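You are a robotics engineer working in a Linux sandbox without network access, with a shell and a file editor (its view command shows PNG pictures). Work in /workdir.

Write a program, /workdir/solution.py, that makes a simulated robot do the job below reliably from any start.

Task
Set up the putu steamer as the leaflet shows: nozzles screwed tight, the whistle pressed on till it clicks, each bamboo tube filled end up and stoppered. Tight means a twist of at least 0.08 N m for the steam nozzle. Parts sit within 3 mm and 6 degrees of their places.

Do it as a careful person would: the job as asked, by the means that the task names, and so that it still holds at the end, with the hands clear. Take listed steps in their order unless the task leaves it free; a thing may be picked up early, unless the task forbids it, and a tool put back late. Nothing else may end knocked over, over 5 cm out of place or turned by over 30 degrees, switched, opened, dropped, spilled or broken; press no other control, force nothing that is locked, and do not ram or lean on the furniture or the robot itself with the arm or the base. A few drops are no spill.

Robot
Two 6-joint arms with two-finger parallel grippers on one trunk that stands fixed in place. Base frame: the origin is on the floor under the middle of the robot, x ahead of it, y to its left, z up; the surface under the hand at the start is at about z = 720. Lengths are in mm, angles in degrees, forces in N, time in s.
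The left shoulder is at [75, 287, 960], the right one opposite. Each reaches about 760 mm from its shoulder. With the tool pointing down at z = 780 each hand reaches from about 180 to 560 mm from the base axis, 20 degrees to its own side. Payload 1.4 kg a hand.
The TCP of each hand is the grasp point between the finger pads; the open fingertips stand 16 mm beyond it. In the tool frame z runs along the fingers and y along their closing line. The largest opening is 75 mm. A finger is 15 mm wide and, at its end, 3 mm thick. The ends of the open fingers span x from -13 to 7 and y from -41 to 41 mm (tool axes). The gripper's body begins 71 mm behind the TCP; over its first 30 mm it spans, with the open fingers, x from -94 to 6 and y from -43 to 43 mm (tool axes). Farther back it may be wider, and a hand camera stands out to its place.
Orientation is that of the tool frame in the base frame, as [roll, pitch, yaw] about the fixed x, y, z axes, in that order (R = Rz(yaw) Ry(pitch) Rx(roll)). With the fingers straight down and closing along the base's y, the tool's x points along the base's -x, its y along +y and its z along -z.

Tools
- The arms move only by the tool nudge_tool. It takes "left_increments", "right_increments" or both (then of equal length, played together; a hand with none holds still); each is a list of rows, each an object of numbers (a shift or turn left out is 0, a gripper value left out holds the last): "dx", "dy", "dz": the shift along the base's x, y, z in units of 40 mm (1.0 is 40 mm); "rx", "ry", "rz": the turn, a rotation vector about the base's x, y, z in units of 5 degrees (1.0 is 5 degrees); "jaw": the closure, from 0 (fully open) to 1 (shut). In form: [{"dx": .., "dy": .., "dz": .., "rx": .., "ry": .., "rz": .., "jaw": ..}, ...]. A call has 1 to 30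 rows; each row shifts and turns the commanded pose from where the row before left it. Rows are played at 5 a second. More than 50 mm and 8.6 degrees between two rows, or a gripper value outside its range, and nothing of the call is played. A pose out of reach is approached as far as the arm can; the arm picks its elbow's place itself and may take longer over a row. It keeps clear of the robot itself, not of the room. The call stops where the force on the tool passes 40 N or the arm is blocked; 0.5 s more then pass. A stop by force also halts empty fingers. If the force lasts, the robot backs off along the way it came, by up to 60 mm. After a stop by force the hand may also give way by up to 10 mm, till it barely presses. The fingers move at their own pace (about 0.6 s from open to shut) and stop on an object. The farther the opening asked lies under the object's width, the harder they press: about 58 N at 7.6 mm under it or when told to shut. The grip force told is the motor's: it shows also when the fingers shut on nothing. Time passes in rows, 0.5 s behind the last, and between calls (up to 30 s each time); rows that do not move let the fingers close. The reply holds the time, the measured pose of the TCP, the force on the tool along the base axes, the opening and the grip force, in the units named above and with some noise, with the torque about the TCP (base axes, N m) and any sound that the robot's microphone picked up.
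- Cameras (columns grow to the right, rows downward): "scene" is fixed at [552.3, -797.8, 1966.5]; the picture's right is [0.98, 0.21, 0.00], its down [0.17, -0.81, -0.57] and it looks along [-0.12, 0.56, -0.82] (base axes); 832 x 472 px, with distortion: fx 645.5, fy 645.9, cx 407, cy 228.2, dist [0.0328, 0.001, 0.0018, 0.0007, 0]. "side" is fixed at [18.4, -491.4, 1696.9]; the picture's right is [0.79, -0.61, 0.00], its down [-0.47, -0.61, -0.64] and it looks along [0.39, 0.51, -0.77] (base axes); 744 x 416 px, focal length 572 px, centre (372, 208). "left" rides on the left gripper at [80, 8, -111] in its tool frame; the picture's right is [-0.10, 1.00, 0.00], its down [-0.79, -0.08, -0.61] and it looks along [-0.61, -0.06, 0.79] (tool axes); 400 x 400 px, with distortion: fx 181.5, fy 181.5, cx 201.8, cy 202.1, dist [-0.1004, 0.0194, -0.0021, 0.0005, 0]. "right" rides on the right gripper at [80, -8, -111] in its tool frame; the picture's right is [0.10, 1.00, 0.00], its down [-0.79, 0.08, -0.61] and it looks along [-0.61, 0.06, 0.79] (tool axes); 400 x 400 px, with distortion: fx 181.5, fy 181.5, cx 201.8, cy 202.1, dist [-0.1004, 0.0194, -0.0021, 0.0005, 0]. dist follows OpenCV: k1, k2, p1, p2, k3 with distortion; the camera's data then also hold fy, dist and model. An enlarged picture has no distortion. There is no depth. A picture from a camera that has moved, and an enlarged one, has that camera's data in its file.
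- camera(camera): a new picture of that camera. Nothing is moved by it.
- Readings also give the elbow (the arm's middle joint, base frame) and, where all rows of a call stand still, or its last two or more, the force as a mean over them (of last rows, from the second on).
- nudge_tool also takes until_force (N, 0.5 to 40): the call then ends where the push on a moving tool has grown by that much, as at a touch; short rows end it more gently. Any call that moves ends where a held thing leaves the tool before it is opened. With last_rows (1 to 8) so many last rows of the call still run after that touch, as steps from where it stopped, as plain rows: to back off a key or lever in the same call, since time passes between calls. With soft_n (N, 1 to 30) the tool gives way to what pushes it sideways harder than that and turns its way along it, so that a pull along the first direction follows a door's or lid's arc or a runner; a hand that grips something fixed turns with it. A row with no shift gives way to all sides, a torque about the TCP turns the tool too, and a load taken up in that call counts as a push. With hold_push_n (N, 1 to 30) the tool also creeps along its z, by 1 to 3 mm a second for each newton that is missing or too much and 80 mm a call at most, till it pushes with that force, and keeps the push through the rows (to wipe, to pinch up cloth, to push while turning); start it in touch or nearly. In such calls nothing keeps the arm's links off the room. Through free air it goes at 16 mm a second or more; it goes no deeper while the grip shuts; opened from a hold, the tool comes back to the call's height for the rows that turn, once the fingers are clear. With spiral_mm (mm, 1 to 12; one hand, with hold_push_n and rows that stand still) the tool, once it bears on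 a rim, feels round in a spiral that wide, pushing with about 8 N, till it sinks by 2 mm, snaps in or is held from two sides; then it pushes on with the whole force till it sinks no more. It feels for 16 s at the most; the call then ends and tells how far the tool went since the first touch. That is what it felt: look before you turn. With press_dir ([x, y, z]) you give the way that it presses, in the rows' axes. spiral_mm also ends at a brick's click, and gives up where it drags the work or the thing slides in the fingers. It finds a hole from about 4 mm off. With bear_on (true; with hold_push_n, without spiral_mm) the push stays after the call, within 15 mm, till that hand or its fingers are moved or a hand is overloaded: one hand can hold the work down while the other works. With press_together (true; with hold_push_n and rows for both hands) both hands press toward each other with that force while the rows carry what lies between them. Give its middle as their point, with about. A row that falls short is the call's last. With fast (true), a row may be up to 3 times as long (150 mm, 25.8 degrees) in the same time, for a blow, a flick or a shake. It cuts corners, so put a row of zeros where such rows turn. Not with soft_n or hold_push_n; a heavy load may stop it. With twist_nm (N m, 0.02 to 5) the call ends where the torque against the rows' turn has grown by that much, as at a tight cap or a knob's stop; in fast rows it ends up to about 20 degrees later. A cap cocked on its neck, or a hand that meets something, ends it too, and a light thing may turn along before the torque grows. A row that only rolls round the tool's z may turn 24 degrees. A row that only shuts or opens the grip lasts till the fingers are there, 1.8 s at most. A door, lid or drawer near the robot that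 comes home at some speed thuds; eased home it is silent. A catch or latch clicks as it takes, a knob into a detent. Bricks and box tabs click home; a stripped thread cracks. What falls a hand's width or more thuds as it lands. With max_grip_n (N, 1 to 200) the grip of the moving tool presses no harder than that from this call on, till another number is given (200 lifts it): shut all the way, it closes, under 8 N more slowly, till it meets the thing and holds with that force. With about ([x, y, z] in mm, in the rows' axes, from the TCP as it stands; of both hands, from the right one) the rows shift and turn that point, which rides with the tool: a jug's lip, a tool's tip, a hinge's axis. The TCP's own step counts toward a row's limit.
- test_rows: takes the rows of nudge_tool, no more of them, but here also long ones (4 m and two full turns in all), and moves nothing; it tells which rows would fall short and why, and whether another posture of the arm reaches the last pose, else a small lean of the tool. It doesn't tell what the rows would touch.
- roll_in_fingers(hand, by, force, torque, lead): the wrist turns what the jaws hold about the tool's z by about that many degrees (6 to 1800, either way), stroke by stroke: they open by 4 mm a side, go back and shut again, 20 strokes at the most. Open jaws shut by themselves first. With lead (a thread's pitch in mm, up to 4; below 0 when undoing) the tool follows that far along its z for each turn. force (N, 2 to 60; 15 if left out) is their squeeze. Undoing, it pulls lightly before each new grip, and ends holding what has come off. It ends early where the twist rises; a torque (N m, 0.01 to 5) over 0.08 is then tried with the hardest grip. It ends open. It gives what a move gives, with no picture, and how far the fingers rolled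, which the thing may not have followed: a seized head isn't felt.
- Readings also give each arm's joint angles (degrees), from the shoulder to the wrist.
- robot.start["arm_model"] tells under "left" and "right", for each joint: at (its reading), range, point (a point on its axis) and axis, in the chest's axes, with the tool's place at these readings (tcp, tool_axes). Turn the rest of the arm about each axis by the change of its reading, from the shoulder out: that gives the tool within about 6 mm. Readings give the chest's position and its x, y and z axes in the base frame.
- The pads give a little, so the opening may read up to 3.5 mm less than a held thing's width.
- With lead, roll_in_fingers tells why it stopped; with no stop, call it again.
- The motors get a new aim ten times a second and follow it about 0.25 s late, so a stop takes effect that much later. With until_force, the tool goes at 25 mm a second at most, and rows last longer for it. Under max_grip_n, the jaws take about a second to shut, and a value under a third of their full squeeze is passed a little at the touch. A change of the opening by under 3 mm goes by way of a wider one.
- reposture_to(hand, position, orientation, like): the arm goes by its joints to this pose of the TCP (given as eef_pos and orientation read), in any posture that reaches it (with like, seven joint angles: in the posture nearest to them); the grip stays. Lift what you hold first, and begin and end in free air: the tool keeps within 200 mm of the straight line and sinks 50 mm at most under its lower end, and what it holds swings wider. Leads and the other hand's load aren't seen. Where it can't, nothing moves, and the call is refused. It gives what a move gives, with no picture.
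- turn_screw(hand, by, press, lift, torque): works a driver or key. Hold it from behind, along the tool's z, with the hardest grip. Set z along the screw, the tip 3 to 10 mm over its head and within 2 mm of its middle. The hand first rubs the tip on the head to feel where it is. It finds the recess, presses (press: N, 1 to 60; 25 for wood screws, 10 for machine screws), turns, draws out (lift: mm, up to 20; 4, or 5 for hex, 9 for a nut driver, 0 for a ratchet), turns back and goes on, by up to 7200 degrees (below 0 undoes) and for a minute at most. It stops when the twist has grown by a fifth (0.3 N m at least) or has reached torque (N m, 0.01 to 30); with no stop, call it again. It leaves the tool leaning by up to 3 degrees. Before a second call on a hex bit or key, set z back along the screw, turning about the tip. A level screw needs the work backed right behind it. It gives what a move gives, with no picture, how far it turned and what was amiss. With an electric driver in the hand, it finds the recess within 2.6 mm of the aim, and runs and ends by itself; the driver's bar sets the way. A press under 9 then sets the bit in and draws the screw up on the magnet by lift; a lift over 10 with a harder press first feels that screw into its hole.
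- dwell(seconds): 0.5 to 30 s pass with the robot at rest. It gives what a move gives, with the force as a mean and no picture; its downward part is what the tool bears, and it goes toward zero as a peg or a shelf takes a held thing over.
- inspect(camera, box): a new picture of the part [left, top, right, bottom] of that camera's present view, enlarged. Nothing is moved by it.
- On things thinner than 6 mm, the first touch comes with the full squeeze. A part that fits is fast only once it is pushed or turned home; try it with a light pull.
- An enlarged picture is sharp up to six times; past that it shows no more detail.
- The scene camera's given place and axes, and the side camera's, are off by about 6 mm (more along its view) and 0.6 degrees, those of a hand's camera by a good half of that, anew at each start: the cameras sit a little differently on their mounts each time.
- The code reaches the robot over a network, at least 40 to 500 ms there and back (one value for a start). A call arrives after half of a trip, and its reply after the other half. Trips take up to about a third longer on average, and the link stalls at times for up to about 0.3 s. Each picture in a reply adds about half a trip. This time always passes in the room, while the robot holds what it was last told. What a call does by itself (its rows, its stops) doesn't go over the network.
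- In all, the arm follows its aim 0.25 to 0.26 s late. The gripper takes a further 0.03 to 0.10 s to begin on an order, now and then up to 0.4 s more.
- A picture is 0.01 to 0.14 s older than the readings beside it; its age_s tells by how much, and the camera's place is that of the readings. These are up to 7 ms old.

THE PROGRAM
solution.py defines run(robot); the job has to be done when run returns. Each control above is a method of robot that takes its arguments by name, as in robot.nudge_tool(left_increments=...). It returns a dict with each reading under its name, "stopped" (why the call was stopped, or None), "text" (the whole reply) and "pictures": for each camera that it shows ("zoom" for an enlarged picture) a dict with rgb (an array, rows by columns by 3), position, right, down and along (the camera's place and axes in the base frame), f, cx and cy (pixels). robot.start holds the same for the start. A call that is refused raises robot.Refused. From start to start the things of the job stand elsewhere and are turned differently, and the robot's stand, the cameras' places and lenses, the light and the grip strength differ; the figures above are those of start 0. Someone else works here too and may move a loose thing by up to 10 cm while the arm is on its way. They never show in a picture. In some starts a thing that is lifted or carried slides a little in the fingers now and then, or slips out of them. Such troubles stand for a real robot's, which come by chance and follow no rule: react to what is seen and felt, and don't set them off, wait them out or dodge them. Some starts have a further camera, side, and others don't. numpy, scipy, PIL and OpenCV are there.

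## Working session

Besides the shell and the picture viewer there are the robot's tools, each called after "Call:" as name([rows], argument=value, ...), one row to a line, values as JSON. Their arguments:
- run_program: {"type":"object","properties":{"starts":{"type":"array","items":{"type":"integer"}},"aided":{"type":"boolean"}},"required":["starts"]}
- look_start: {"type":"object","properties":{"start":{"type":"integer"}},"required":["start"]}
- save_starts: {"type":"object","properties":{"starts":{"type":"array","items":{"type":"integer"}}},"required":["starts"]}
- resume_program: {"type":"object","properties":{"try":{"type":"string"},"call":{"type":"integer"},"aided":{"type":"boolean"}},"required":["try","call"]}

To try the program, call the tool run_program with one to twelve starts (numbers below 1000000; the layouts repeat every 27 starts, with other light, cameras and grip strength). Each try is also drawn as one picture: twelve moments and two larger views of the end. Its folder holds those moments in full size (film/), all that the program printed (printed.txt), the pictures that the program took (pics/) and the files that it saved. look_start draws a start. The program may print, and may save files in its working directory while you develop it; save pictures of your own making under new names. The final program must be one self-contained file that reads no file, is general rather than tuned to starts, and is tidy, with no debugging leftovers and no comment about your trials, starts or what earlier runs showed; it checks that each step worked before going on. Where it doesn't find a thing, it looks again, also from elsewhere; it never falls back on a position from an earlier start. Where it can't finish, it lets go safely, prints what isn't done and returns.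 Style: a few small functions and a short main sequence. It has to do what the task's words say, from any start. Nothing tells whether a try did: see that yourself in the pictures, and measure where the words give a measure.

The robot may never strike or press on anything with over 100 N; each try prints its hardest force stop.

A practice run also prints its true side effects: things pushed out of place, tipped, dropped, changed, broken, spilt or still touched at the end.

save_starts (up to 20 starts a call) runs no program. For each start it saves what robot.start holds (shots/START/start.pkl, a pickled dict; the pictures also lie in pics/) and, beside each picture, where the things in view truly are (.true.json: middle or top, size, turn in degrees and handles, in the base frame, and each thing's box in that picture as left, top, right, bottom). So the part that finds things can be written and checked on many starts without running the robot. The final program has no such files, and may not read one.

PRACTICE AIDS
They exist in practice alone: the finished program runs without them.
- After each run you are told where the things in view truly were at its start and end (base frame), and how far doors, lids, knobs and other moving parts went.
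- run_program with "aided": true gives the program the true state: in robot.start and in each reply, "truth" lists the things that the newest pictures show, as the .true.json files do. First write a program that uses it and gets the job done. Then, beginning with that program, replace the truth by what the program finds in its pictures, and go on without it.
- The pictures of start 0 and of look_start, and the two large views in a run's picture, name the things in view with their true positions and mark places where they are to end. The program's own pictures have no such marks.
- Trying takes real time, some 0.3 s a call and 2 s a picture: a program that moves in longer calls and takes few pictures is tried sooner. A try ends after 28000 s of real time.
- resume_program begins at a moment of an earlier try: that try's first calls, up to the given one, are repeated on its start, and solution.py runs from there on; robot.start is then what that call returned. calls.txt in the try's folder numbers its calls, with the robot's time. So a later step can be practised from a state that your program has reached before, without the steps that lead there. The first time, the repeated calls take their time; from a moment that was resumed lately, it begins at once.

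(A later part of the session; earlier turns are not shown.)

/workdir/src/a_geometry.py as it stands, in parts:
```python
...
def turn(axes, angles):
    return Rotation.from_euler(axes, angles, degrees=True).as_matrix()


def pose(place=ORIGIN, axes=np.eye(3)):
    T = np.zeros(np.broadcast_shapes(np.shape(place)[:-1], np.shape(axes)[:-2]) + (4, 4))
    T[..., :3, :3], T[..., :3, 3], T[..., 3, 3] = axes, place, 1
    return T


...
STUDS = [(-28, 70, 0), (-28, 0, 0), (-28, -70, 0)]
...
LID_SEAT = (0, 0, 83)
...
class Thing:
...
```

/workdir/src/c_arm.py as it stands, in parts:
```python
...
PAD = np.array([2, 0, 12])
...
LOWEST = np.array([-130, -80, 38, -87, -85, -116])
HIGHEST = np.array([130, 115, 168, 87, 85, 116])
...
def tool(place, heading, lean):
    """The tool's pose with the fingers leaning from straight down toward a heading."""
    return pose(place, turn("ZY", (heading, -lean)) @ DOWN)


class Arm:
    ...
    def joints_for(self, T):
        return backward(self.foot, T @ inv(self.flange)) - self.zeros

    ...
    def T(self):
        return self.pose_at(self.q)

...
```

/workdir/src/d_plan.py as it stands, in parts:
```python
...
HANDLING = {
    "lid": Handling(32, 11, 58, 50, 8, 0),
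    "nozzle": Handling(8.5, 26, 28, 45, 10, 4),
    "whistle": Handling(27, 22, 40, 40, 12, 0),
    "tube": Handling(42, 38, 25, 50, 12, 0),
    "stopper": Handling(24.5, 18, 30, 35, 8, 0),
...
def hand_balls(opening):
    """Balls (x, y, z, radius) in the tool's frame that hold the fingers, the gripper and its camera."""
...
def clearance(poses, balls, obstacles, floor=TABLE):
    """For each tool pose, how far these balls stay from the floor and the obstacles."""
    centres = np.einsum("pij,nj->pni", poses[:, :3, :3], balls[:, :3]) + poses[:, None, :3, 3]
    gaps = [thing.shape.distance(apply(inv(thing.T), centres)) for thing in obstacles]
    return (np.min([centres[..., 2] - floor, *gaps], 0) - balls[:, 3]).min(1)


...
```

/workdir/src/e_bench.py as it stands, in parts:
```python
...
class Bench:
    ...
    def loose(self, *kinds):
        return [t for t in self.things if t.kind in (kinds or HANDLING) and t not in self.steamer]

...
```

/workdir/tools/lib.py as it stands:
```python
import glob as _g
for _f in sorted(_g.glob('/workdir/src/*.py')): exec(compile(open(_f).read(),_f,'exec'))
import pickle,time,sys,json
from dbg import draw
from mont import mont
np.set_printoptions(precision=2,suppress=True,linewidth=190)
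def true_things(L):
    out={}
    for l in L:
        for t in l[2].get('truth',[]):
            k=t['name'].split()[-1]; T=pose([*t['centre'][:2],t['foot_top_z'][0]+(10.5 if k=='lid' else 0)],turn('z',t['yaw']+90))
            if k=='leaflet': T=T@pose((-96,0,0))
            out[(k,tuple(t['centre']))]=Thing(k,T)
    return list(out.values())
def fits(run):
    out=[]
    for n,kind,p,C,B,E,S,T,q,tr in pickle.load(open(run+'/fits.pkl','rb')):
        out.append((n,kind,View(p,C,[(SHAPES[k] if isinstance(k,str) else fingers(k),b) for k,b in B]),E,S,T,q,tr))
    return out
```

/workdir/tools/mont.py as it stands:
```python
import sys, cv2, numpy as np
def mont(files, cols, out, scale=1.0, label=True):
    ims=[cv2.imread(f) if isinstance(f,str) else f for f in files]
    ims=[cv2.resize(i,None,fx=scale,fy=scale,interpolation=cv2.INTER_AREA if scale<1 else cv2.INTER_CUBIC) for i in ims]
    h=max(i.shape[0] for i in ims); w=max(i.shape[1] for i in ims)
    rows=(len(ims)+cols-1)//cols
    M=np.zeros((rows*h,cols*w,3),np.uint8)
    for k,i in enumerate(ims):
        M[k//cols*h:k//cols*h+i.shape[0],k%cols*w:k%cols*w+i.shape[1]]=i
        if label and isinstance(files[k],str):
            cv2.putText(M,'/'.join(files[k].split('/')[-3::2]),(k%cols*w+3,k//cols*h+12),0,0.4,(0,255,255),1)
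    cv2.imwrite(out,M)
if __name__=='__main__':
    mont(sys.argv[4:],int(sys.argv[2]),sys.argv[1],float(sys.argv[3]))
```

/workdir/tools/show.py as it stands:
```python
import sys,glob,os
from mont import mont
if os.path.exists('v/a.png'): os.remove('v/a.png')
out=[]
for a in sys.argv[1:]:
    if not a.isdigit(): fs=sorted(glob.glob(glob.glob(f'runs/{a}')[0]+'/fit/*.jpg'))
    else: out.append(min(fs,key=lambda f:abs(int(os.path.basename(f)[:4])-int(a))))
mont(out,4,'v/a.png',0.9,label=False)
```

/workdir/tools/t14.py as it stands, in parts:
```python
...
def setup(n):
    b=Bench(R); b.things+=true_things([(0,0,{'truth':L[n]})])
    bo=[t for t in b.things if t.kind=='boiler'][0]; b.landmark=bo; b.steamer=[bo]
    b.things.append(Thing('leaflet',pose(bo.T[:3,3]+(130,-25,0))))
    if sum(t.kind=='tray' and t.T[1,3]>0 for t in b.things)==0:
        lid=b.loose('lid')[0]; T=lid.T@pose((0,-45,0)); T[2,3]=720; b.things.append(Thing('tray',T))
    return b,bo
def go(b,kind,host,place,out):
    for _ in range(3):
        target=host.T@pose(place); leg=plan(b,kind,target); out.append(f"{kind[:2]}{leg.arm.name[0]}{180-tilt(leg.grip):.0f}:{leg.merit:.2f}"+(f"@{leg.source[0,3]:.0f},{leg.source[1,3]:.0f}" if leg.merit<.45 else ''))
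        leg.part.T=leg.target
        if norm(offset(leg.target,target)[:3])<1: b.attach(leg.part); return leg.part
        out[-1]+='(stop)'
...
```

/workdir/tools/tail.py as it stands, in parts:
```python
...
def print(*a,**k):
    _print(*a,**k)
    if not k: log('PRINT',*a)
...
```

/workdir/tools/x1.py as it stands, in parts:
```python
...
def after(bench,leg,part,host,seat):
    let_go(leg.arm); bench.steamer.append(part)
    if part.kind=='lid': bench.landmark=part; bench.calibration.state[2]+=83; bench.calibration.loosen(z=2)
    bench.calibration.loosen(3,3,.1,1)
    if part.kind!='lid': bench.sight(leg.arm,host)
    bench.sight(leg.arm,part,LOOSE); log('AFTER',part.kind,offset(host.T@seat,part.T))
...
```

```bash
cd /workdir/tools; cat > t15.py <<'E'
from t14 import *
def table(b,arm,part,leans):
    obs=[t for t in b.things if t is not part]; h=HANDLING[part.kind]
    balls=np.vstack([hand_balls(h.width+18),hand_balls(h.width+3)[:2]])
    for lean in leans:
        grip=tool((0,0,h.height),0,lean)@pose(-PAD); hs=np.arange(-100,101,20)
        P=np.array([pose(part.T[:3,3],turn('z',a))@grip for a in hs]); q=arm.joints_for(P)
        m=np.c_[q-LOWEST,HIGHEST-q]; cl=np.array([clearance(P,balls,[o],0) for o in obs]+[clearance(P,balls,[])]); names=[o.kind[:2] for o in obs]+['fl']
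        print(lean,*[f"{a}:j{k.argmin()%6}={k.min():.0f},{names[c.argmin()]}{c.min():.0f}" for a,k,c in zip(hs,m,cl.T)])
b,bo=setup(3); b.things.remove(b.loose('lid')[0]); table(b,b.arms[0],[t for t in b.loose('nozzle') if t.T[0,3]>700][0],(20,30,40,45,50,55,60))
b,bo=setup(5); out=[]; lid=go(b,'lid',bo,LID_SEAT,out); go(b,'nozzle',lid,STUDS[0],out)
for arm in b.arms: print(); table(b,arm,Thing('nozzle',lid.T@pose(STUDS[1])),(20,30,40,45,50,55))
E
OMP_NUM_THREADS=1 python3 t15.py
```

```text
20 -100:j2=-3,le-19 -80:j2=-3,le-8 -60:j2=-3,le-7 -40:j2=-3,le-14 -20:j2=-3,le-15 0:j2=-3,le0 20:j2=-3,le-3 40:j2=-3,le-4 60:j2=-3,le-3 80:j2=-3,le-4 100:j2=-3,le-27
30 -100:j2=-3,le-1 -80:j2=-3,le5 -60:j2=-3,fl7 -40:j2=-3,le2 -20:j2=-3,le-9 0:j2=-3,le0 20:j2=-3,le-1 40:j2=-3,le-9 60:j2=-3,le-11 80:j2=-3,le-17 100:j2=-3,le-21
40 -100:j2=-3,fl7 -80:j2=-3,fl7 -60:j2=-3,fl7 -40:j2=-3,fl7 -20:j2=-3,le5 0:j2=-3,le0 20:j2=-3,le-2 40:j2=-3,le-10 60:j2=-3,le-16 80:j2=-3,le-24 100:j2=-3,le-30
45 -100:j5=-3,fl7 -80:j2=-3,fl7 -60:j2=-3,fl7 -40:j2=-3,tr3 -20:j2=-3,tr2 0:j2=2,tr2 20:j2=-3,le-0 40:j2=-3,le-8 60:j2=-3,le-21 80:j2=-3,le-25 100:j2=-3,le-35
50 -100:j5=-7,fl0 -80:j2=-3,fl0 -60:j2=-3,fl0 -40:j2=-3,fl0 -20:j2=6,tr-12 0:j2=16,tr-12 20:j2=12,le-0 40:j2=-3,le-9 60:j2=-3,le-21 80:j2=-3,le-26 100:j2=-3,le-35
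55 -100:j5=-11,fl-13 -80:j2=-3,fl-13 -60:j2=-3,fl-13 -40:j2=-3,fl-13 -20:j2=16,tr-17 0:j2=25,tr-15 20:j2=21,fl-13 40:j2=1,fl-13 60:j2=-3,le-21 80:j2=-3,le-28 100:j2=-3,le-30
60 -100:j5=-16,fl-27 -80:j2=-3,fl-27 -60:j2=-3,fl-27 -40:j2=-3,fl-27 -20:j2=23,fl-27 0:j2=31,fl-27 20:j2=28,fl-27 40:j2=11,fl-27 60:j2=-3,fl-27 80:j2=-3,le-31 100:j5=-5,le-36

20 -100:j2=-3,li7 -80:j2=-3,li7 -60:j2=-3,li7 -40:j2=-3,li7 -20:j2=-3,li7 0:j2=-3,li7 20:j2=-3,li7 40:j2=-3,li7 60:j2=-3,li7 80:j2=-3,li7 100:j5=-17,li7
30 -100:j2=-3,li7 -80:j2=-3,li7 -60:j2=-3,li7 -40:j2=-3,li7 -20:j2=-3,li7 0:j2=-3,li7 20:j2=-3,li7 40:j2=-3,li7 60:j2=-3,li7 80:j2=-3,li7 100:j5=-21,li7
40 -100:j2=-3,li7 -80:j2=-3,li7 -60:j2=17,li7 -40:j2=26,li7 -20:j2=26,li7 0:j2=17,li7 20:j2=-3,li7 40:j2=-3,li7 60:j2=-3,li7 80:j5=-7,li7 100:j5=-27,li7
45 -100:j2=-3,li7 -80:j2=3,li7 -60:j2=27,li7 -40:j2=36,li7 -20:j2=36,li7 0:j2=27,li7 20:j2=4,li7 40:j2=-3,li7 60:j2=-3,li7 80:j5=-10,li7 100:j5=-30,li7
50 -100:j2=-3,li7 -80:j2=13,li7 -60:j2=35,li7 -40:j2=44,li7 -20:j2=44,li7 0:j2=36,li7 20:j2=14,li7 40:j2=-3,li7 60:j2=-3,li0 80:j5=-14,li7 100:j5=-33,li7
55 -100:j2=-3,li6 -80:j2=21,li7 -60:j2=42,li7 -40:j2=51,li7 -20:j2=51,li7 0:j2=42,li7 20:j2=21,li7 40:j2=-3,tu6 60:j2=-3,li-0 80:j5=-19,li7 100:j5=-36,li3

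20 -100:j5=-17,li7 -80:j2=-3,li7 -60:j2=-3,li7 -40:j2=-3,li7 -20:j2=-3,li7 0:j2=-3,li7 20:j2=-3,li7 40:j2=-3,li7 60:j2=-3,li7 80:j2=-3,li7 100:j2=-3,li7
30 -100:j5=-21,li7 -80:j2=-3,li7 -60:j2=-3,li7 -40:j2=-3,li7 -20:j2=-3,li7 0:j2=-3,li7 20:j2=-3,li7 40:j2=-3,li7 60:j2=-3,li7 80:j2=-3,li7 100:j2=-3,li7
40 -100:j5=-27,li7 -80:j5=-7,li7 -60:j2=-3,li7 -40:j2=-3,li7 -20:j2=-3,li7 0:j2=18,li7 20:j2=27,li7 40:j2=26,li7 60:j2=17,li7 80:j2=-3,li7 100:j2=-3,li7
45 -100:j5=-30,li7 -80:j5=-10,li7 -60:j2=-3,li7 -40:j2=-3,li7 -20:j2=5,li7 0:j2=28,li7 20:j2=36,li7 40:j2=36,li7 60:j2=27,li7 80:j2=3,li7 100:j2=-3,li7
50 -100:j5=-33,li7 -80:j5=-14,li7 -60:j2=-3,li7 -40:j2=-3,li7 -20:j2=14,li7 0:j2=36,li7 20:j2=44,li7 40:j2=44,li7 60:j2=35,li0 80:j2=13,li7 100:j2=-3,li7
55 -100:j5=-36,li6 -80:j5=-19,li7 -60:j2=-3,li7 -40:j2=-3,li7 -20:j2=22,li7 0:j2=43,li7 20:j2=51,li7 40:j2=51,tu6 60:j2=42,li-0 80:j2=21,li7 100:j2=-3,li3
```

```bash
cd /workdir; L=runs/019_start36/log.txt; grep -E "PLAN|PRINT" $L | tail -22 | cut -c1-120; n=$(grep -n "PLAN nozzle" $L | grep -E "\[4[12][0-9]\.[0-9 ] +35" | head -1 | cut -d: -f1); sed -n "$n,+32p" $L | cut -c1-200; python3 - <<'E'
import pickle
L=pickle.load(open('/workdir/v/layouts.pkl','rb'))
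for t in L[9]:
    if 'nozzle' in t['name']: print({k:t[k] for k in('centre','foot_top_z','tilt')})
E
```

```text
361 PLAN lid left lean 42 merit 0.72 [518.8 551.7 736.2] [520.1 147.5 800.4]
442 PRINT Trying again: the lid does not slide on.
462 PLAN lid left lean 42 merit 0.72 [521.  551.6 735.9] [520.4 147.5 800.5]
542 PRINT Trying again: the lid does not slide on.
561 PLAN lid left lean 42 merit 0.72 [515.  546.3 736. ] [520.2 148.1 800.4]
662 PLAN nozzle left lean 30 merit 0.88 [284.3 313.3 721.4] [489.1 218.1 804. ]
787 PLAN nozzle left lean 35 merit 0.87 [407.6 186.6 719.1] [488.3 149.8 804.1]
935 PLAN nozzle left lean 30 merit 0.60 [418.2 354.2 725.6] [488.1  79.5 804.2]
954 PRINT Trying again: the nozzle slipped out of the fingers.
993 PLAN nozzle left lean 30 merit 0.96 [360.8 290.8 725. ] [488.1  79.5 804.2]
1007 PRINT Trying again: the fingers did not close on the nozzle.
1019 PLAN nozzle left lean 30 merit 0.94 [361.7 292.9 725.2] [488.1  79.5 804.2]
1042 PRINT Trying again: the nozzle slipped out of the fingers.
1054 PLAN nozzle left lean 30 merit 0.93 [365.3 286.7 725.4] [488.1  79.5 804.2]
1075 PRINT Trying again: the nozzle slipped out of the fingers.
1182 PLAN nozzle left lean 60 merit 0.64 [425.3  90.2 822.1] [344.9 135.4 733.6]
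1186 PRINT Trying again: the nozzle is not where it was.
1488 PLAN nozzle left lean 70 merit 0.59 [581.4  23.5 821.1] [344.9 135.4 733.6]
1493 PRINT Trying again: the nozzle is not where it was.
1603 PLAN nozzle left lean 60 merit 0.64 [425.4  90.9 822.4] [344.9 135.4 733.6]
1607 PRINT Trying again: the nozzle is not where it was.
1908 PRINT Not finished: no nozzle is to be seen.
935 PLAN nozzle left lean 30 merit 0.60 [418.2 354.2 725.6] [488.1  79.5 804.2]
936   mv l n3 [0 0 0 0 0 0] max_g=200 -> [ 320.7  329.5 1001.3] F[-0.2  0.2  0. ] M[0.01, 0.02, -0.01] w43.9 g0.0 t1305 
937   mv l n13 [  93.6   21.  -196.3    3.2  -14.4   19.5]  -> [411.9 349.3 807.1] F[0.5 0.3 0.6] M[-0.01, 0.02, -0.06] w43.9 g0.1 t1309 
938  see nozzle q0.87 at[418.4 354.8 725.6] tilt0.4 d[ 0.2  0.5 -0.   0.3  0.4 -0.1] sd[0.4 0.1 0.4] ([419.0, 352.0, 738.0], -121.0, 0)
939  see nozzle q0.84 at[418.3 354.8 725.7] tilt0.5 d[-0.1 -0.   0.1  0.3  0.4 -0. ] sd[0.3 0.1 0.3] ([419.0, 352.0, 738.0], -121.0, 0)
940   mv l n9 [  2.8   1.9 -16.9  -0.   -0.    0. ] until=15 -> [414.6 352.1 789.5] F[ 0.  -0.2  1.2] M[-0.01, 0.06, 0.0] w43.9 g0.2 t1312 
941  see nozzle q0.82 at[417.8 355.3 725.4] tilt0.6 d[-0.5  0.6 -0.3  0.4  0.4 -0. ] sd[0.3 0.1 0.3] ([419.0, 352.0, 738.0], -121.0, 0)
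942  see nozzle q0.81 at[417.9 355.4 725.3] tilt0.6 d[ 0.1  0.  -0.   0.4  0.4 -0. ] sd[0.3 0.1 0.3] ([419.0, 352.0, 738.0], -121.0, 0)
943   mv l n13 [ -0.1  -0.2 -38.6   0.    0.   -0. ] until=15 -> [414.9 351.4 751.5] F[-0.7 -0.4  1.3] M[0.0, 0.02, 0.01] w43.9 g0.0 t1315 
944  see nozzle q0.81 at[417.9 354.2 725.3] tilt0.5 d[ 0.1 -1.1  0.   0.3  0.4 -0. ] sd[0.3 0.1 0.2] ([419.0, 352.0, 738.0], -121.0, 0)
945  see nozzle q0.83 at[417.9 354.2 725.4] tilt0.5 d[-0.   0.   0.   0.3  0.4 -0. ] sd[0.3 0.1 0.2] ([419.0, 352.0, 738.0], -121.0, 0)
946   mv l n8 [-0.3 -0.8 -6.6  0.   0.  -0. ] until=15 -> [415.7 350.2 744.9] F[-0.6 -0.3  1. ] M[0.01, 0.04, 0.02] w43.9 g0.1 t1318 
947  see nozzle q0.84 at[418.  353.9 725.1] tilt0.5 d[ 0.1 -0.3 -0.2  0.3  0.4 -0. ] sd[0.3 0.1 0.2] ([419.0, 352.0, 738.0], -121.0, 0)
948   mv l n9 [-1.1 -0.1 -0.   0.   0.  -0. ] until=15 -> [413.9 350.4 745.2] F[-0.2 -0.1  1.3] M[0.03, 0.0, -0.02] w43.9 g0.0 t1321 
949  see nozzle q0.81 at[417.9 354.3 725.3] tilt0.5 d[-0.2  0.4  0.2  0.4  0.4 -0. ] sd[0.3 0.1 0.2] ([419.0, 352.0, 738.0], -121.0, 0)
950   mv l n3 [0 0 0 0 0 0] max_g=28 -> [416.8 350.  746.4] F[-1.1 -0.5  5.1] M[0.01, -0.04, -0.03] w23.8 g24.1 t1327 
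951   mv l n3 [0 0 0 0 0 0] max_g=28 -> [416.8 350.  746.4] F[-2.1 -0.6  3.9] M[-0.02, -0.04, -0.01] w23.8 g23.8 t1329 
952   mv l n7 [-0.  -0.  24.9  0.  -0.   0. ]  -> [411.  349.3 766. ] F[ 0.2  0.2 -3.8] M[-0.02, 0.04, -0.01] w23.8 g23.4 t1330 
953  see nozzle q0.82 at[415.8 353.5 744.6] tilt4.3 d[ 4.8 -0.1 -0.2  0.3  2.3 -0.6] sd[0.4 0.1 0.2] ([417.0, 352.0, 756.0], -120.0, 4)
954   mv l n21 [  69.3 -265.1  104.    -2.5   -3.5  -48.7]  -> [378.1 277.2 867.7] F[-0.7  0.  -0.3] M[-0.03, 0.0, -0.05] w4.0 g0.0 t1334 {'stopped': 'row 11 (left hand): the held thing left the tool;
954 PRINT Trying again: the nozzle slipped out of the fingers.
955   mv l n3 [0 0 0 0 0 0] max_g=200 -> [378.5 277.5 868.1] F[ 0.  -0.2 -0.2] M[-0.03, 0.02, 0.03] w43.9 g0.0 t1335 
956   mv l n10 [-0.   0.1 44.9 -0.   0.   0. ]  -> [379.5 277.4 912.9] F[ 0.1 -0.3 -1.3] M[0.04, 0.0, 0.01] w43.9 g0.1 t1338 
957   mv l n9 [-60.6  51.2  87.5  -0.5  15.8  -3.3]  -> [ 316.8  329.5 1001.2] F[-0.7 -0.4 -1. ] M[0.04, -0.03, 0.02] w43.9 g0.1 t1340 
958   mv l n3 [0 0 0 0 0 0] max_g=200 -> [ 316.9  328.7 1001.3] F[-0.5 -0.1 -0.1] M[0.02, -0.01, -0.01] w4.0 g0.1 t1341 
959   mv l n3 [0 0 0 0 0 0] max_g=200 -> [ 316.9  328.7 1001.3] F[-0.3  0.  -0.3] M[0.0, 0.0, -0.01] w4.0 g0.1 t1342 
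960  see tube q0.94 at[ 515.5 -238.9  724.5] tilt0.5 d[ 0.1 -0.1 -0.1 -0.3  0.4  0. ] sd[0.9 0.3 1. ] ([518.0, -237.0, 756.0], -93.0, 0)
961  see tube q0.92 at[524.6 -58.2 723.2] tilt0.4 d[ 0.1 -0.2 -0.1 -0.3  0.3 -0.1] sd[1.  0.9 1.1] ([527.0, -56.0, 756.0], -90.0, 0)
962  see tube q0.93 at[ 524.6 -136.   723.6] tilt0.5 d[-0.  -0.2  0.  -0.3  0.4 -0.1] sd[0.9 0.6 1. ] ([527.0, -134.0, 756.0], -90.0, 0)
963  see stopper q0.90 at[ 461.5 -133.8  720. ] tilt0.2 d[ 0.3  0.  -0.4 -0.1  0.1  0. ] sd[1.3 1.1 1.9] ([461.0, -134.0, 740.0], 114.0, 0)
964  see nozzle q0.11 at[425.4 363.2 726.9] tilt0.0 d[ 7.1  9.   1.3  0.  -0.   0. ] sd[2.1 0.4 3.6]
965  see nozzle q0.09 at[419.3 354.8 725.5] tilt0.3 d[ 1.   0.7 -0.1 -0.3  0.1 -0. ] sd[3.5 0.4 6.1]
966  see stopper q0.87 at[456.4 -29.8 720.8] tilt0.1 d[ 0.  -0.1 -0.1  0.   0.1  0. ] sd[1.3 1.7 2. ] ([457.0, -30.0, 740.0], -125.0, 0)
{'centre': [285.0, 310.0, 733.0], 'foot_top_z': [720.0, 746.0], 'tilt': 0}
{'centre': [419.0, 352.0, 738.0], 'foot_top_z': [725.0, 751.0], 'tilt': 0}
{'centre': [408.0, 184.0, 733.0], 'foot_top_z': [720.0, 746.0], 'tilt': 0}
```

```bash
cd /workdir; python3 tools/show.py '019*36' 938 949 953 995 1021 1041 1056 1074
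```

```text
(no output)
```

View /workdir/v/a.png

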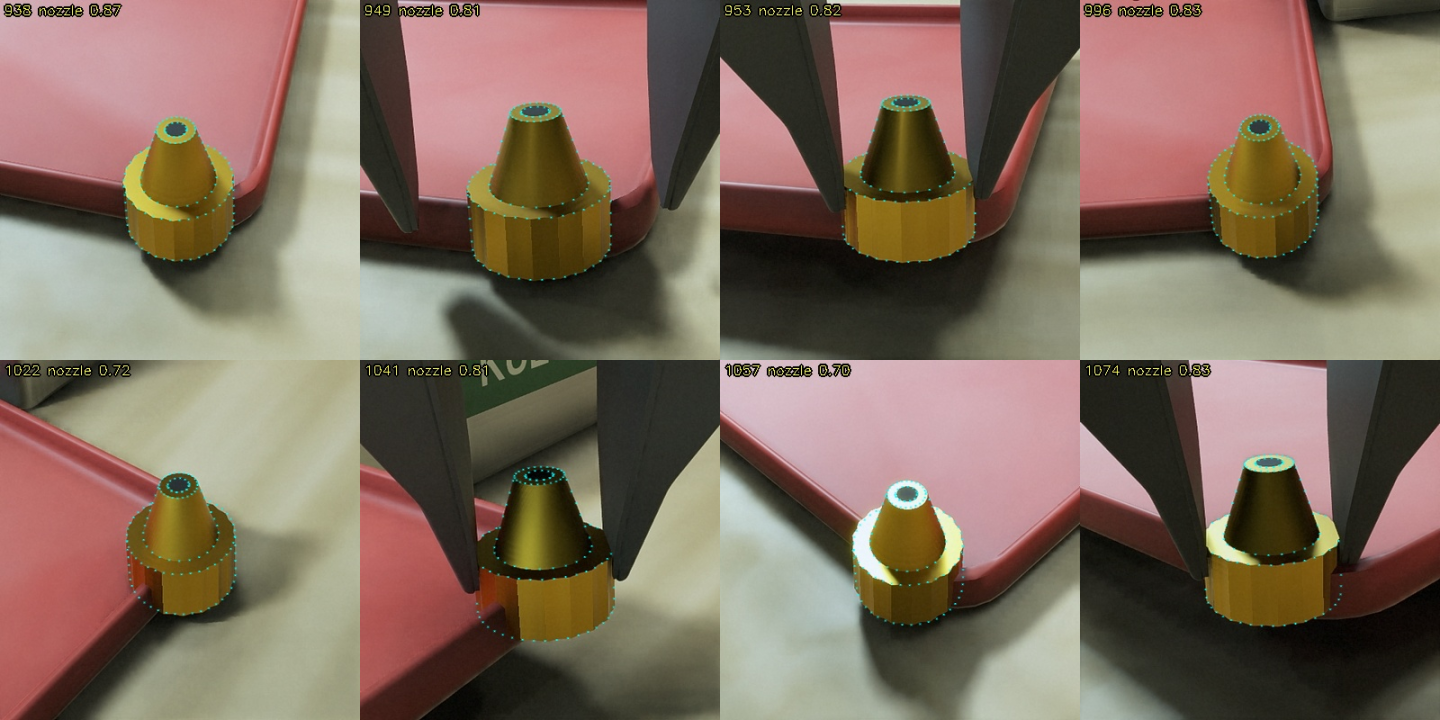

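```bash
cd /workdir; L=runs/019_start29/log.txt; grep -E "MISSED|AFTER|PLAN wh" $L | cut -c1-120; n=$(grep -n "MISSED whistle" $L | head -1 | cut -d: -f1); sed -n "$((n-16)),$((n+1))p" $L | cut -c1-185; grep -E "MISSED|AFTER|PLAN wh" runs/019_start33/log.txt | cut -c1-120
```

```text
186 MISSED lid [ 3.6 -3.3 -4.9  0.  -3.8 -0.4]
206 MISSED lid [ 3.2 -0.3 -5.   2.1 -0.1  0.8]
217 MISSED lid [ 0.3 -0.3 -5.4  2.2 -0.1  0.2]
240 AFTER lid [-0.1 -1.6  0.2  0.1 -0.1 -0.1] [ 0.7 -0.7  0. ]
381 AFTER nozzle [-0.3 -0.1  0.4  0.1  0.3  0.3] [ 0.9  0.3 -0.4]
530 AFTER nozzle [-0.4 -0.5  0.9 -0.3 -0.4  0. ] [ 0.1  0.9 -0.4]
572 MISSED nozzle [ -3.2  -0.9 -10.7   0.3  -0.2  -0.7]
596 MISSED nozzle [ -2.6  -1.3 -10.8   0.   -0.3  -0.1]
703 AFTER nozzle [-0.3 -0.9  0.7 -0.4 -0.4 -0.2] [ 0.   0.9 -0.4]
712 PLAN whistle right lean 30 merit 0.95 [ 364.8 -318.7  719. ] [560.  -93.7 803.6]
747 MISSED whistle [ -0.    0.7 -11.8   0.2  -0.6  -0.3]
771 MISSED whistle [ -2.   -1.1 -13.1   0.1   0.3  -0.1]
789 MISSED whistle [  0.2   0.5 -12.    0.3  -0.2  -0.2]
807 MISSED whistle [ -3.2  -0.7 -12.9   0.3  -0.2  -0.3]
823 PLAN whistle right lean 30 merit 0.96 [ 366.9 -322.9  719.8] [560.3 -94.4 802.8]
870 MISSED whistle [ -1.1  -0.5 -13.1   0.1  -0.4  -0.1]
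885 MISSED whistle [ -0.1  -0.  -12.2   0.4  -1.   -0. ]
901 AFTER whistle [-1.3 -1.3  1.7 -0.6  0.5  0.1] [ 0.9  0.4 -0.4]
946 AFTER tube [-0.   0.1  0.5  0.3 -0.4  0.7] [ 0.7  0.7 -0.3]
1001 AFTER tube [ 0.  -0.3  1.1  0.  -0.2  0.9] [ 0.8  0.5 -0.4]
1043 AFTER tube [-3.7 -1.8  1.6 -0.1 -0.4 -0.2] [ 0.8  0.5 -0.4]
1102 AFTER tube [-1.2 -0.4  1.6 -0.  -0.6  0.7] [ 0.8  0.5 -0.4]
1145 AFTER stopper [ 0.5  0.7 -1.2 -0.   0.   0. ] [ 0.7  0.7 -0.3]
1193 AFTER stopper [ 0.4  0.6 -1.5 -0.1 -0.2 -0. ] [ 0.7  0.6 -0.4]
1239 AFTER stopper [ 0.2 -0.2 -1.3 -0.1  0.1 -0.1] [ 0.7  0.5 -0.4]
732   mv r n17 [197.1 224.2 105.5   1.3  -0.8  30.9]  -> [555.3 -91.3 894.5] F[-3.1 -1.1 -0.5] M[0.01, -0.05, 0.0] w20.3 g37.7 t1205 
733  see lid q0.90 at[524.4  -8.2 801.9] tilt0.1 d[ 1.  -0.2 -1.9  0.1 -0.1 -0.5] sd[0.1 0.2 0.5] ([521.0, -8.0, 818.0], -90.0, 0)
734  see whistle q0.93 at[560.2 -91.3 850.6] tilt0.5 d[ 0.1  0.1 -0.1  0.1  0.   0. ] sd[0.3 0.2 0.2] ([558.0, -91.0, 868.0], -59.0, 1)
735  see lid q0.86 at[524.4  -8.3 801.8] tilt0.2 d[ 0.1 -0.  -0.1 -0.   0.2  0. ] sd[0.1 0.2 0.4] ([521.0, -8.0, 818.0], -90.0, 0)
736   mv r n5 [  0.5  -2.7 -14.   -0.3   0.4  -0.5] until=15 -> [555.4 -94.8 880.6] F[-0.9  0.1  0.1] M[0.01, -0.02, -0.05] w20.3 g37.9 t1208 
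737  see whistle q0.90 at[559.9 -95.4 836.5] tilt0.5 d[ 0.3 -0.  -0.3  0.1  0.1  0.1] sd[0.3 0.2 0.2] ([557.0, -94.0, 854.0], -59.0, 0)
738  see lid q0.78 at[524.8  -9.3 801.8] tilt0.5 d[ 0.4 -1.   0.1 -0.3  0.4 -0.1] sd[0.1 0.1 0.3] ([521.0, -8.0, 818.0], -90.0, 0)
739   mv r n10 [  0.8   0.  -18.9  -0.   -0.   -0. ] until=15 -> [556.1 -94.2 862.8] F[0.3 0.  0.8] M[-0.03, 0.02, -0.01] w20.3 g37.8 t1212 
740  see whistle q0.91 at[560.2 -94.8 818.7] tilt0.6 d[-0.1 -0.1 -0.3  0.2  0.   0. ] sd[0.3 0.2 0.2] ([558.0, -94.0, 836.0], -59.0, 0)
741  see lid q0.77 at[524.3  -8.5 802. ] tilt0.2 d[-0.6  0.8  0.2 -0.1  0.1 -0.1] sd[0.1 0.1 0.3] ([521.0, -8.0, 818.0], -90.0, 0)
742   mv r n30 [  0.1   0.  -21.9   0.   -0.    0. ] until=5 -> [556.3 -94.8 858.2] F[-2.  -1.6  0.7] M[-0.01, 0.01, -0.01] w20.3 g37.9 t1215 {'stopped': 'row 8 (right hand): the force 
743   mv r n26 [  0.    0.  -19.2  -0.    0.   -0. ] until=6 -> [556.2 -95.  858.2] F[1.7 1.2 0.9] M[-0.02, 0.02, -0.01] w20.3 g37.4 t1217 {'stopped': 'row 6 (right hand): the force on 
744  see whistle q0.92 at[560.5 -95.7 814.4] tilt0.7 d[ 0.2 -0.2  0.1  0.   0.2 -0. ] sd[0.3 0.2 0.2] ([558.0, -94.0, 832.0], -59.0, 0)
745  see lid q0.78 at[524.7  -9.  802.4] tilt0.2 d[ 0.4 -0.5  0.4 -0.2  0.1 -0. ] sd[0.1 0.1 0.3] ([521.0, -8.0, 818.0], -90.0, 0)
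746  see whistle q0.91 at[560.4 -95.7 814.4] tilt0.6 d[-0.1 -0.  -0.  -0.  -0.   0. ] sd[0.3 0.2 0.2] ([558.0, -94.0, 832.0], -59.0, 0)
747  see lid q0.76 at[524.6  -8.9 802.4] tilt0.2 d[-0.1  0.1  0.  -0.2  0.1  0. ] sd[0.1 0.1 0.3] ([521.0, -8.0, 818.0], -90.0, 0)
747 MISSED whistle [ -0.    0.7 -11.8   0.2  -0.6  -0.3]
748   mv r n4 [-0.  -0.   3.8  0.   0.   0. ]  -> [558.5 -94.3 861.7] F[-2.2 -0.7 -0.8] M[0.02, -0.03, -0.01] w20.3 g37.8 t1221 
206 AFTER lid [ 1.3 -1.6 -1.3 -0.2  0.3  0.2] [ 0.3 -1.   0. ]
332 AFTER nozzle [-0.4 -0.3  0.4 -0.1  0.2  1. ] [ 0.8  0.5 -0.1]
466 AFTER nozzle [-1.8 -0.4  0.3 -0.4 -0.   0.5] [ 0.8  0.4 -0.4]
610 AFTER nozzle [-0.3 -0.5  0.2 -0.3  0.6  0.7] [ 0.9  0.4 -0.3]
618 PLAN whistle right lean 40 merit 0.94 [ 524.4 -370.1  717.5] [569.3  10.8 804.4]
657 MISSED whistle [  0.1  -0.3 -11.3  -0.    0.3  -0.1]
675 MISSED whistle [ -3.4  -2.5 -12.7  -0.2   0.5   0.3]
704 AFTER whistle [-0.2 -0.7  0.3 -0.8  1.3  1.6] [ 0.8  0.6 -0.2]
753 AFTER tube [ 0.7 -0.6  0.4  0.   0.2  0.6] [ 0.9 -0.4 -0. ]
812 AFTER tube [-0.1  0.1  0.7 -0.2  0.1  0.6] [ 0.6  0.8 -0.2]
857 AFTER tube [-0.6 -0.4  1.4 -0.2 -0.1 -1.2] [ 0.8  0.6 -0.3]
917 AFTER stopper [ 0.4 -0.6 -1.   0.1  0.4  1. ] [ 0.9 -0.3 -0.4]
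1001 AFTER stopper [ 1.   1.  -0.4 -0.4  0.6  0.5] [ 0.5  0.8 -0.1]
1056 AFTER stopper [-0.6 -0.3 -0.  -0.3  0.3 -0.7] [ 0.8  0.5 -0.3]
```

```bash
cd /workdir; L=runs/019_start29/log.txt; awk '$1>=1036 && $1<=1043' $L | cut -c1-185; echo; awk '$1>=918 && $1<=924' runs/019_start33/log.txt | cut -c1-185; python3 tools/show.py '019*29' 1039 1042 741 239; cat runs/01[5-9]*/log.txt | grep AFTER > /tmp/after.txt; python3 - <<'E'
import re,numpy as np
np.set_printoptions(precision=2,suppress=True)
D={}
for l in open('/tmp/after.txt'):
    v=np.array(re.findall(r'-?\d+\.\d*',l),float)
    if len(v)==9:
        u=v[6:8]/np.linalg.norm(v[6:8]); D.setdefault(l.split()[2],[]).append([v[:2]@u,v[0]*-u[1]+v[1]*u[0],v[2]])
for k,v in D.items(): print(k,len(v),np.median(v,0),np.std(v,0))
E
```

```text
1036   mv r n28 [  0.    0.  -20.3   0.    0.    0. ] until=8 -> [496.3 -74.3 863.1] F[-1.8 -1.3  2. ] M[0.02, 0.01, 0.02] w37.1 g20.6 t1597 {'stopped': 'row 16 (right hand): the force 
1037   mv r n18 [  0.    0.  -12.4  -0.    0.   -0. ] until=10 -> [496.5 -74.3 862.9] F[0.7 0.7 2.9] M[0.0, 0.02, -0.02] w37.1 g20.9 t1599 {'stopped': 'row 8 (right hand): the force on 
1038  see tube q0.90 at[495.3 -78.4 805.5] tilt7.6 d[-2.4 -1.8  0.4 -4.   7.   0. ] sd[0.2 0.1 0.1] ([497.0, -76.0, 837.0], -13.0, 8)
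1039  see lid q0.67 at[524.6  -7.3 801.5] tilt0.1 d[-0.9  0.1  0.2  0.1  0.   0.1] sd[0.4 0.2 0.6] ([521.0, -8.0, 818.0], -90.0, 0)
1040   mv r n3 [0 0 0 0 0 0] max_g=200 -> [497.  -75.1 862.7] F[-1.1 -0.2  0.6] M[0.03, -0.01, 0.02] w56.0 g0.0 t1602 
1041   mv r n11 [-0.2  0.1 50.   0.   0.   0. ]  -> [497.8 -75.  909.9] F[-0.  -0.1 -1.3] M[0.01, -0.03, -0.03] w56.0 g0.1 t1605 
1042  see lid q0.79 at[525.1  -7.8 802.6] tilt0.1 d[ 0.5 -0.5  1.1  0.1  0.1 -0.1] sd[0.4 0.2 0.7] ([521.0, -8.0, 818.0], -90.0, 0)
1042    learn 0.5 [525.   -7.9 803.6   0.4] [-0.1  0.3 -0.2  1.  -0.6 -1.6  0.4 -1.4 -1.8 -0.5  1.3  0.4 -0.1  0.  -0. ]
1043  see tube q0.91 at[494.1 -79.7 804.3] tilt0.4 d[-5.  -3.5 -0.9  0.  -0.4 -0. ] sd[0.2 0.1 0.2] ([491.0, -79.0, 835.0], -13.0, 0)
1043 AFTER tube [-3.7 -1.8  1.6 -0.1 -0.4 -0.2] [ 0.8  0.5 -0.4]
1043 PRINT Trying again: the tube does not sit in its place.

918   mv l n14 [-180.1  158.4   75.3    1.4   14.4   16.6]  -> [320.7 328.8 997.4] F[ 0.2 -0.2  0.2] M[-0.01, -0.01, 0.02] w35.5 g0.1 t1447 
919   mv l n3 [0 0 0 0 0 0] max_g=200 -> [320.  328.2 997.2] F[ 0.5 -0.1  0.1] M[0.0, 0.01, 0.02] w3.1 g0.1 t1449 
920  see stopper q0.84 at[ 440.  -226.   721.8] tilt0.4 d[ 0.7 -1.2 -3.7 -0.3  0.3  0.1] sd[1.1 0.6 1.8] ([441.0, -222.0, 740.0], -91.0, 0)
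920 PLAN stopper right lean 45 merit 0.89 [ 440.  -226.   721.8] [506.4  96.3 860.1]
921   mv r n3 [0 0 0 0 0 0] max_g=200 -> [ 318.  -328.   997.7] F[-0.1  0.1 -0.2] M[0.01, -0.01, 0.01] w35.8 g0.0 t1451 
922   mv r n15 [ 117.4  100.9 -197.4    2.5  -29.2   11.2]  -> [ 434.2 -227.1  799.5] F[-0.2 -0.3  0.8] M[0.0, 0.02, 0.02] w35.8 g0.0 t1455 
923  see stopper q0.12 at[ 447.9 -242.8  721.5] tilt0.2 d[  7.8 -16.8  -0.3  -0.2   0.1  -0.1] sd[1.  0.2 0.7]
924  see stopper q0.23 at[ 462.7 -265.9  726.8] tilt1.0 d[ 22.8 -39.8   5.   -0.6   0.8  -0.1] sd[1.9 0.3 1.2] ([472.0, -268.0, 740.0], -95.0, 0)
924 PRINT Trying again: the stopper is not where it was.
lid 6 [ 0.74  0.68 -0.5 ] [1.1  0.79 0.45]
nozzle 13 [-0.76  0.16  0.5 ] [0.5  0.39 0.23]
whistle 3 [-0.58 -0.44  0.3 ] [0.65 0.16 0.71]
tube 10 [-0.44  0.06  0.7 ] [1.34 0.66 0.48]
stopper 9 [ 0.54 -0.24 -0.4 ] [0.53 0.29 0.7 ]
```

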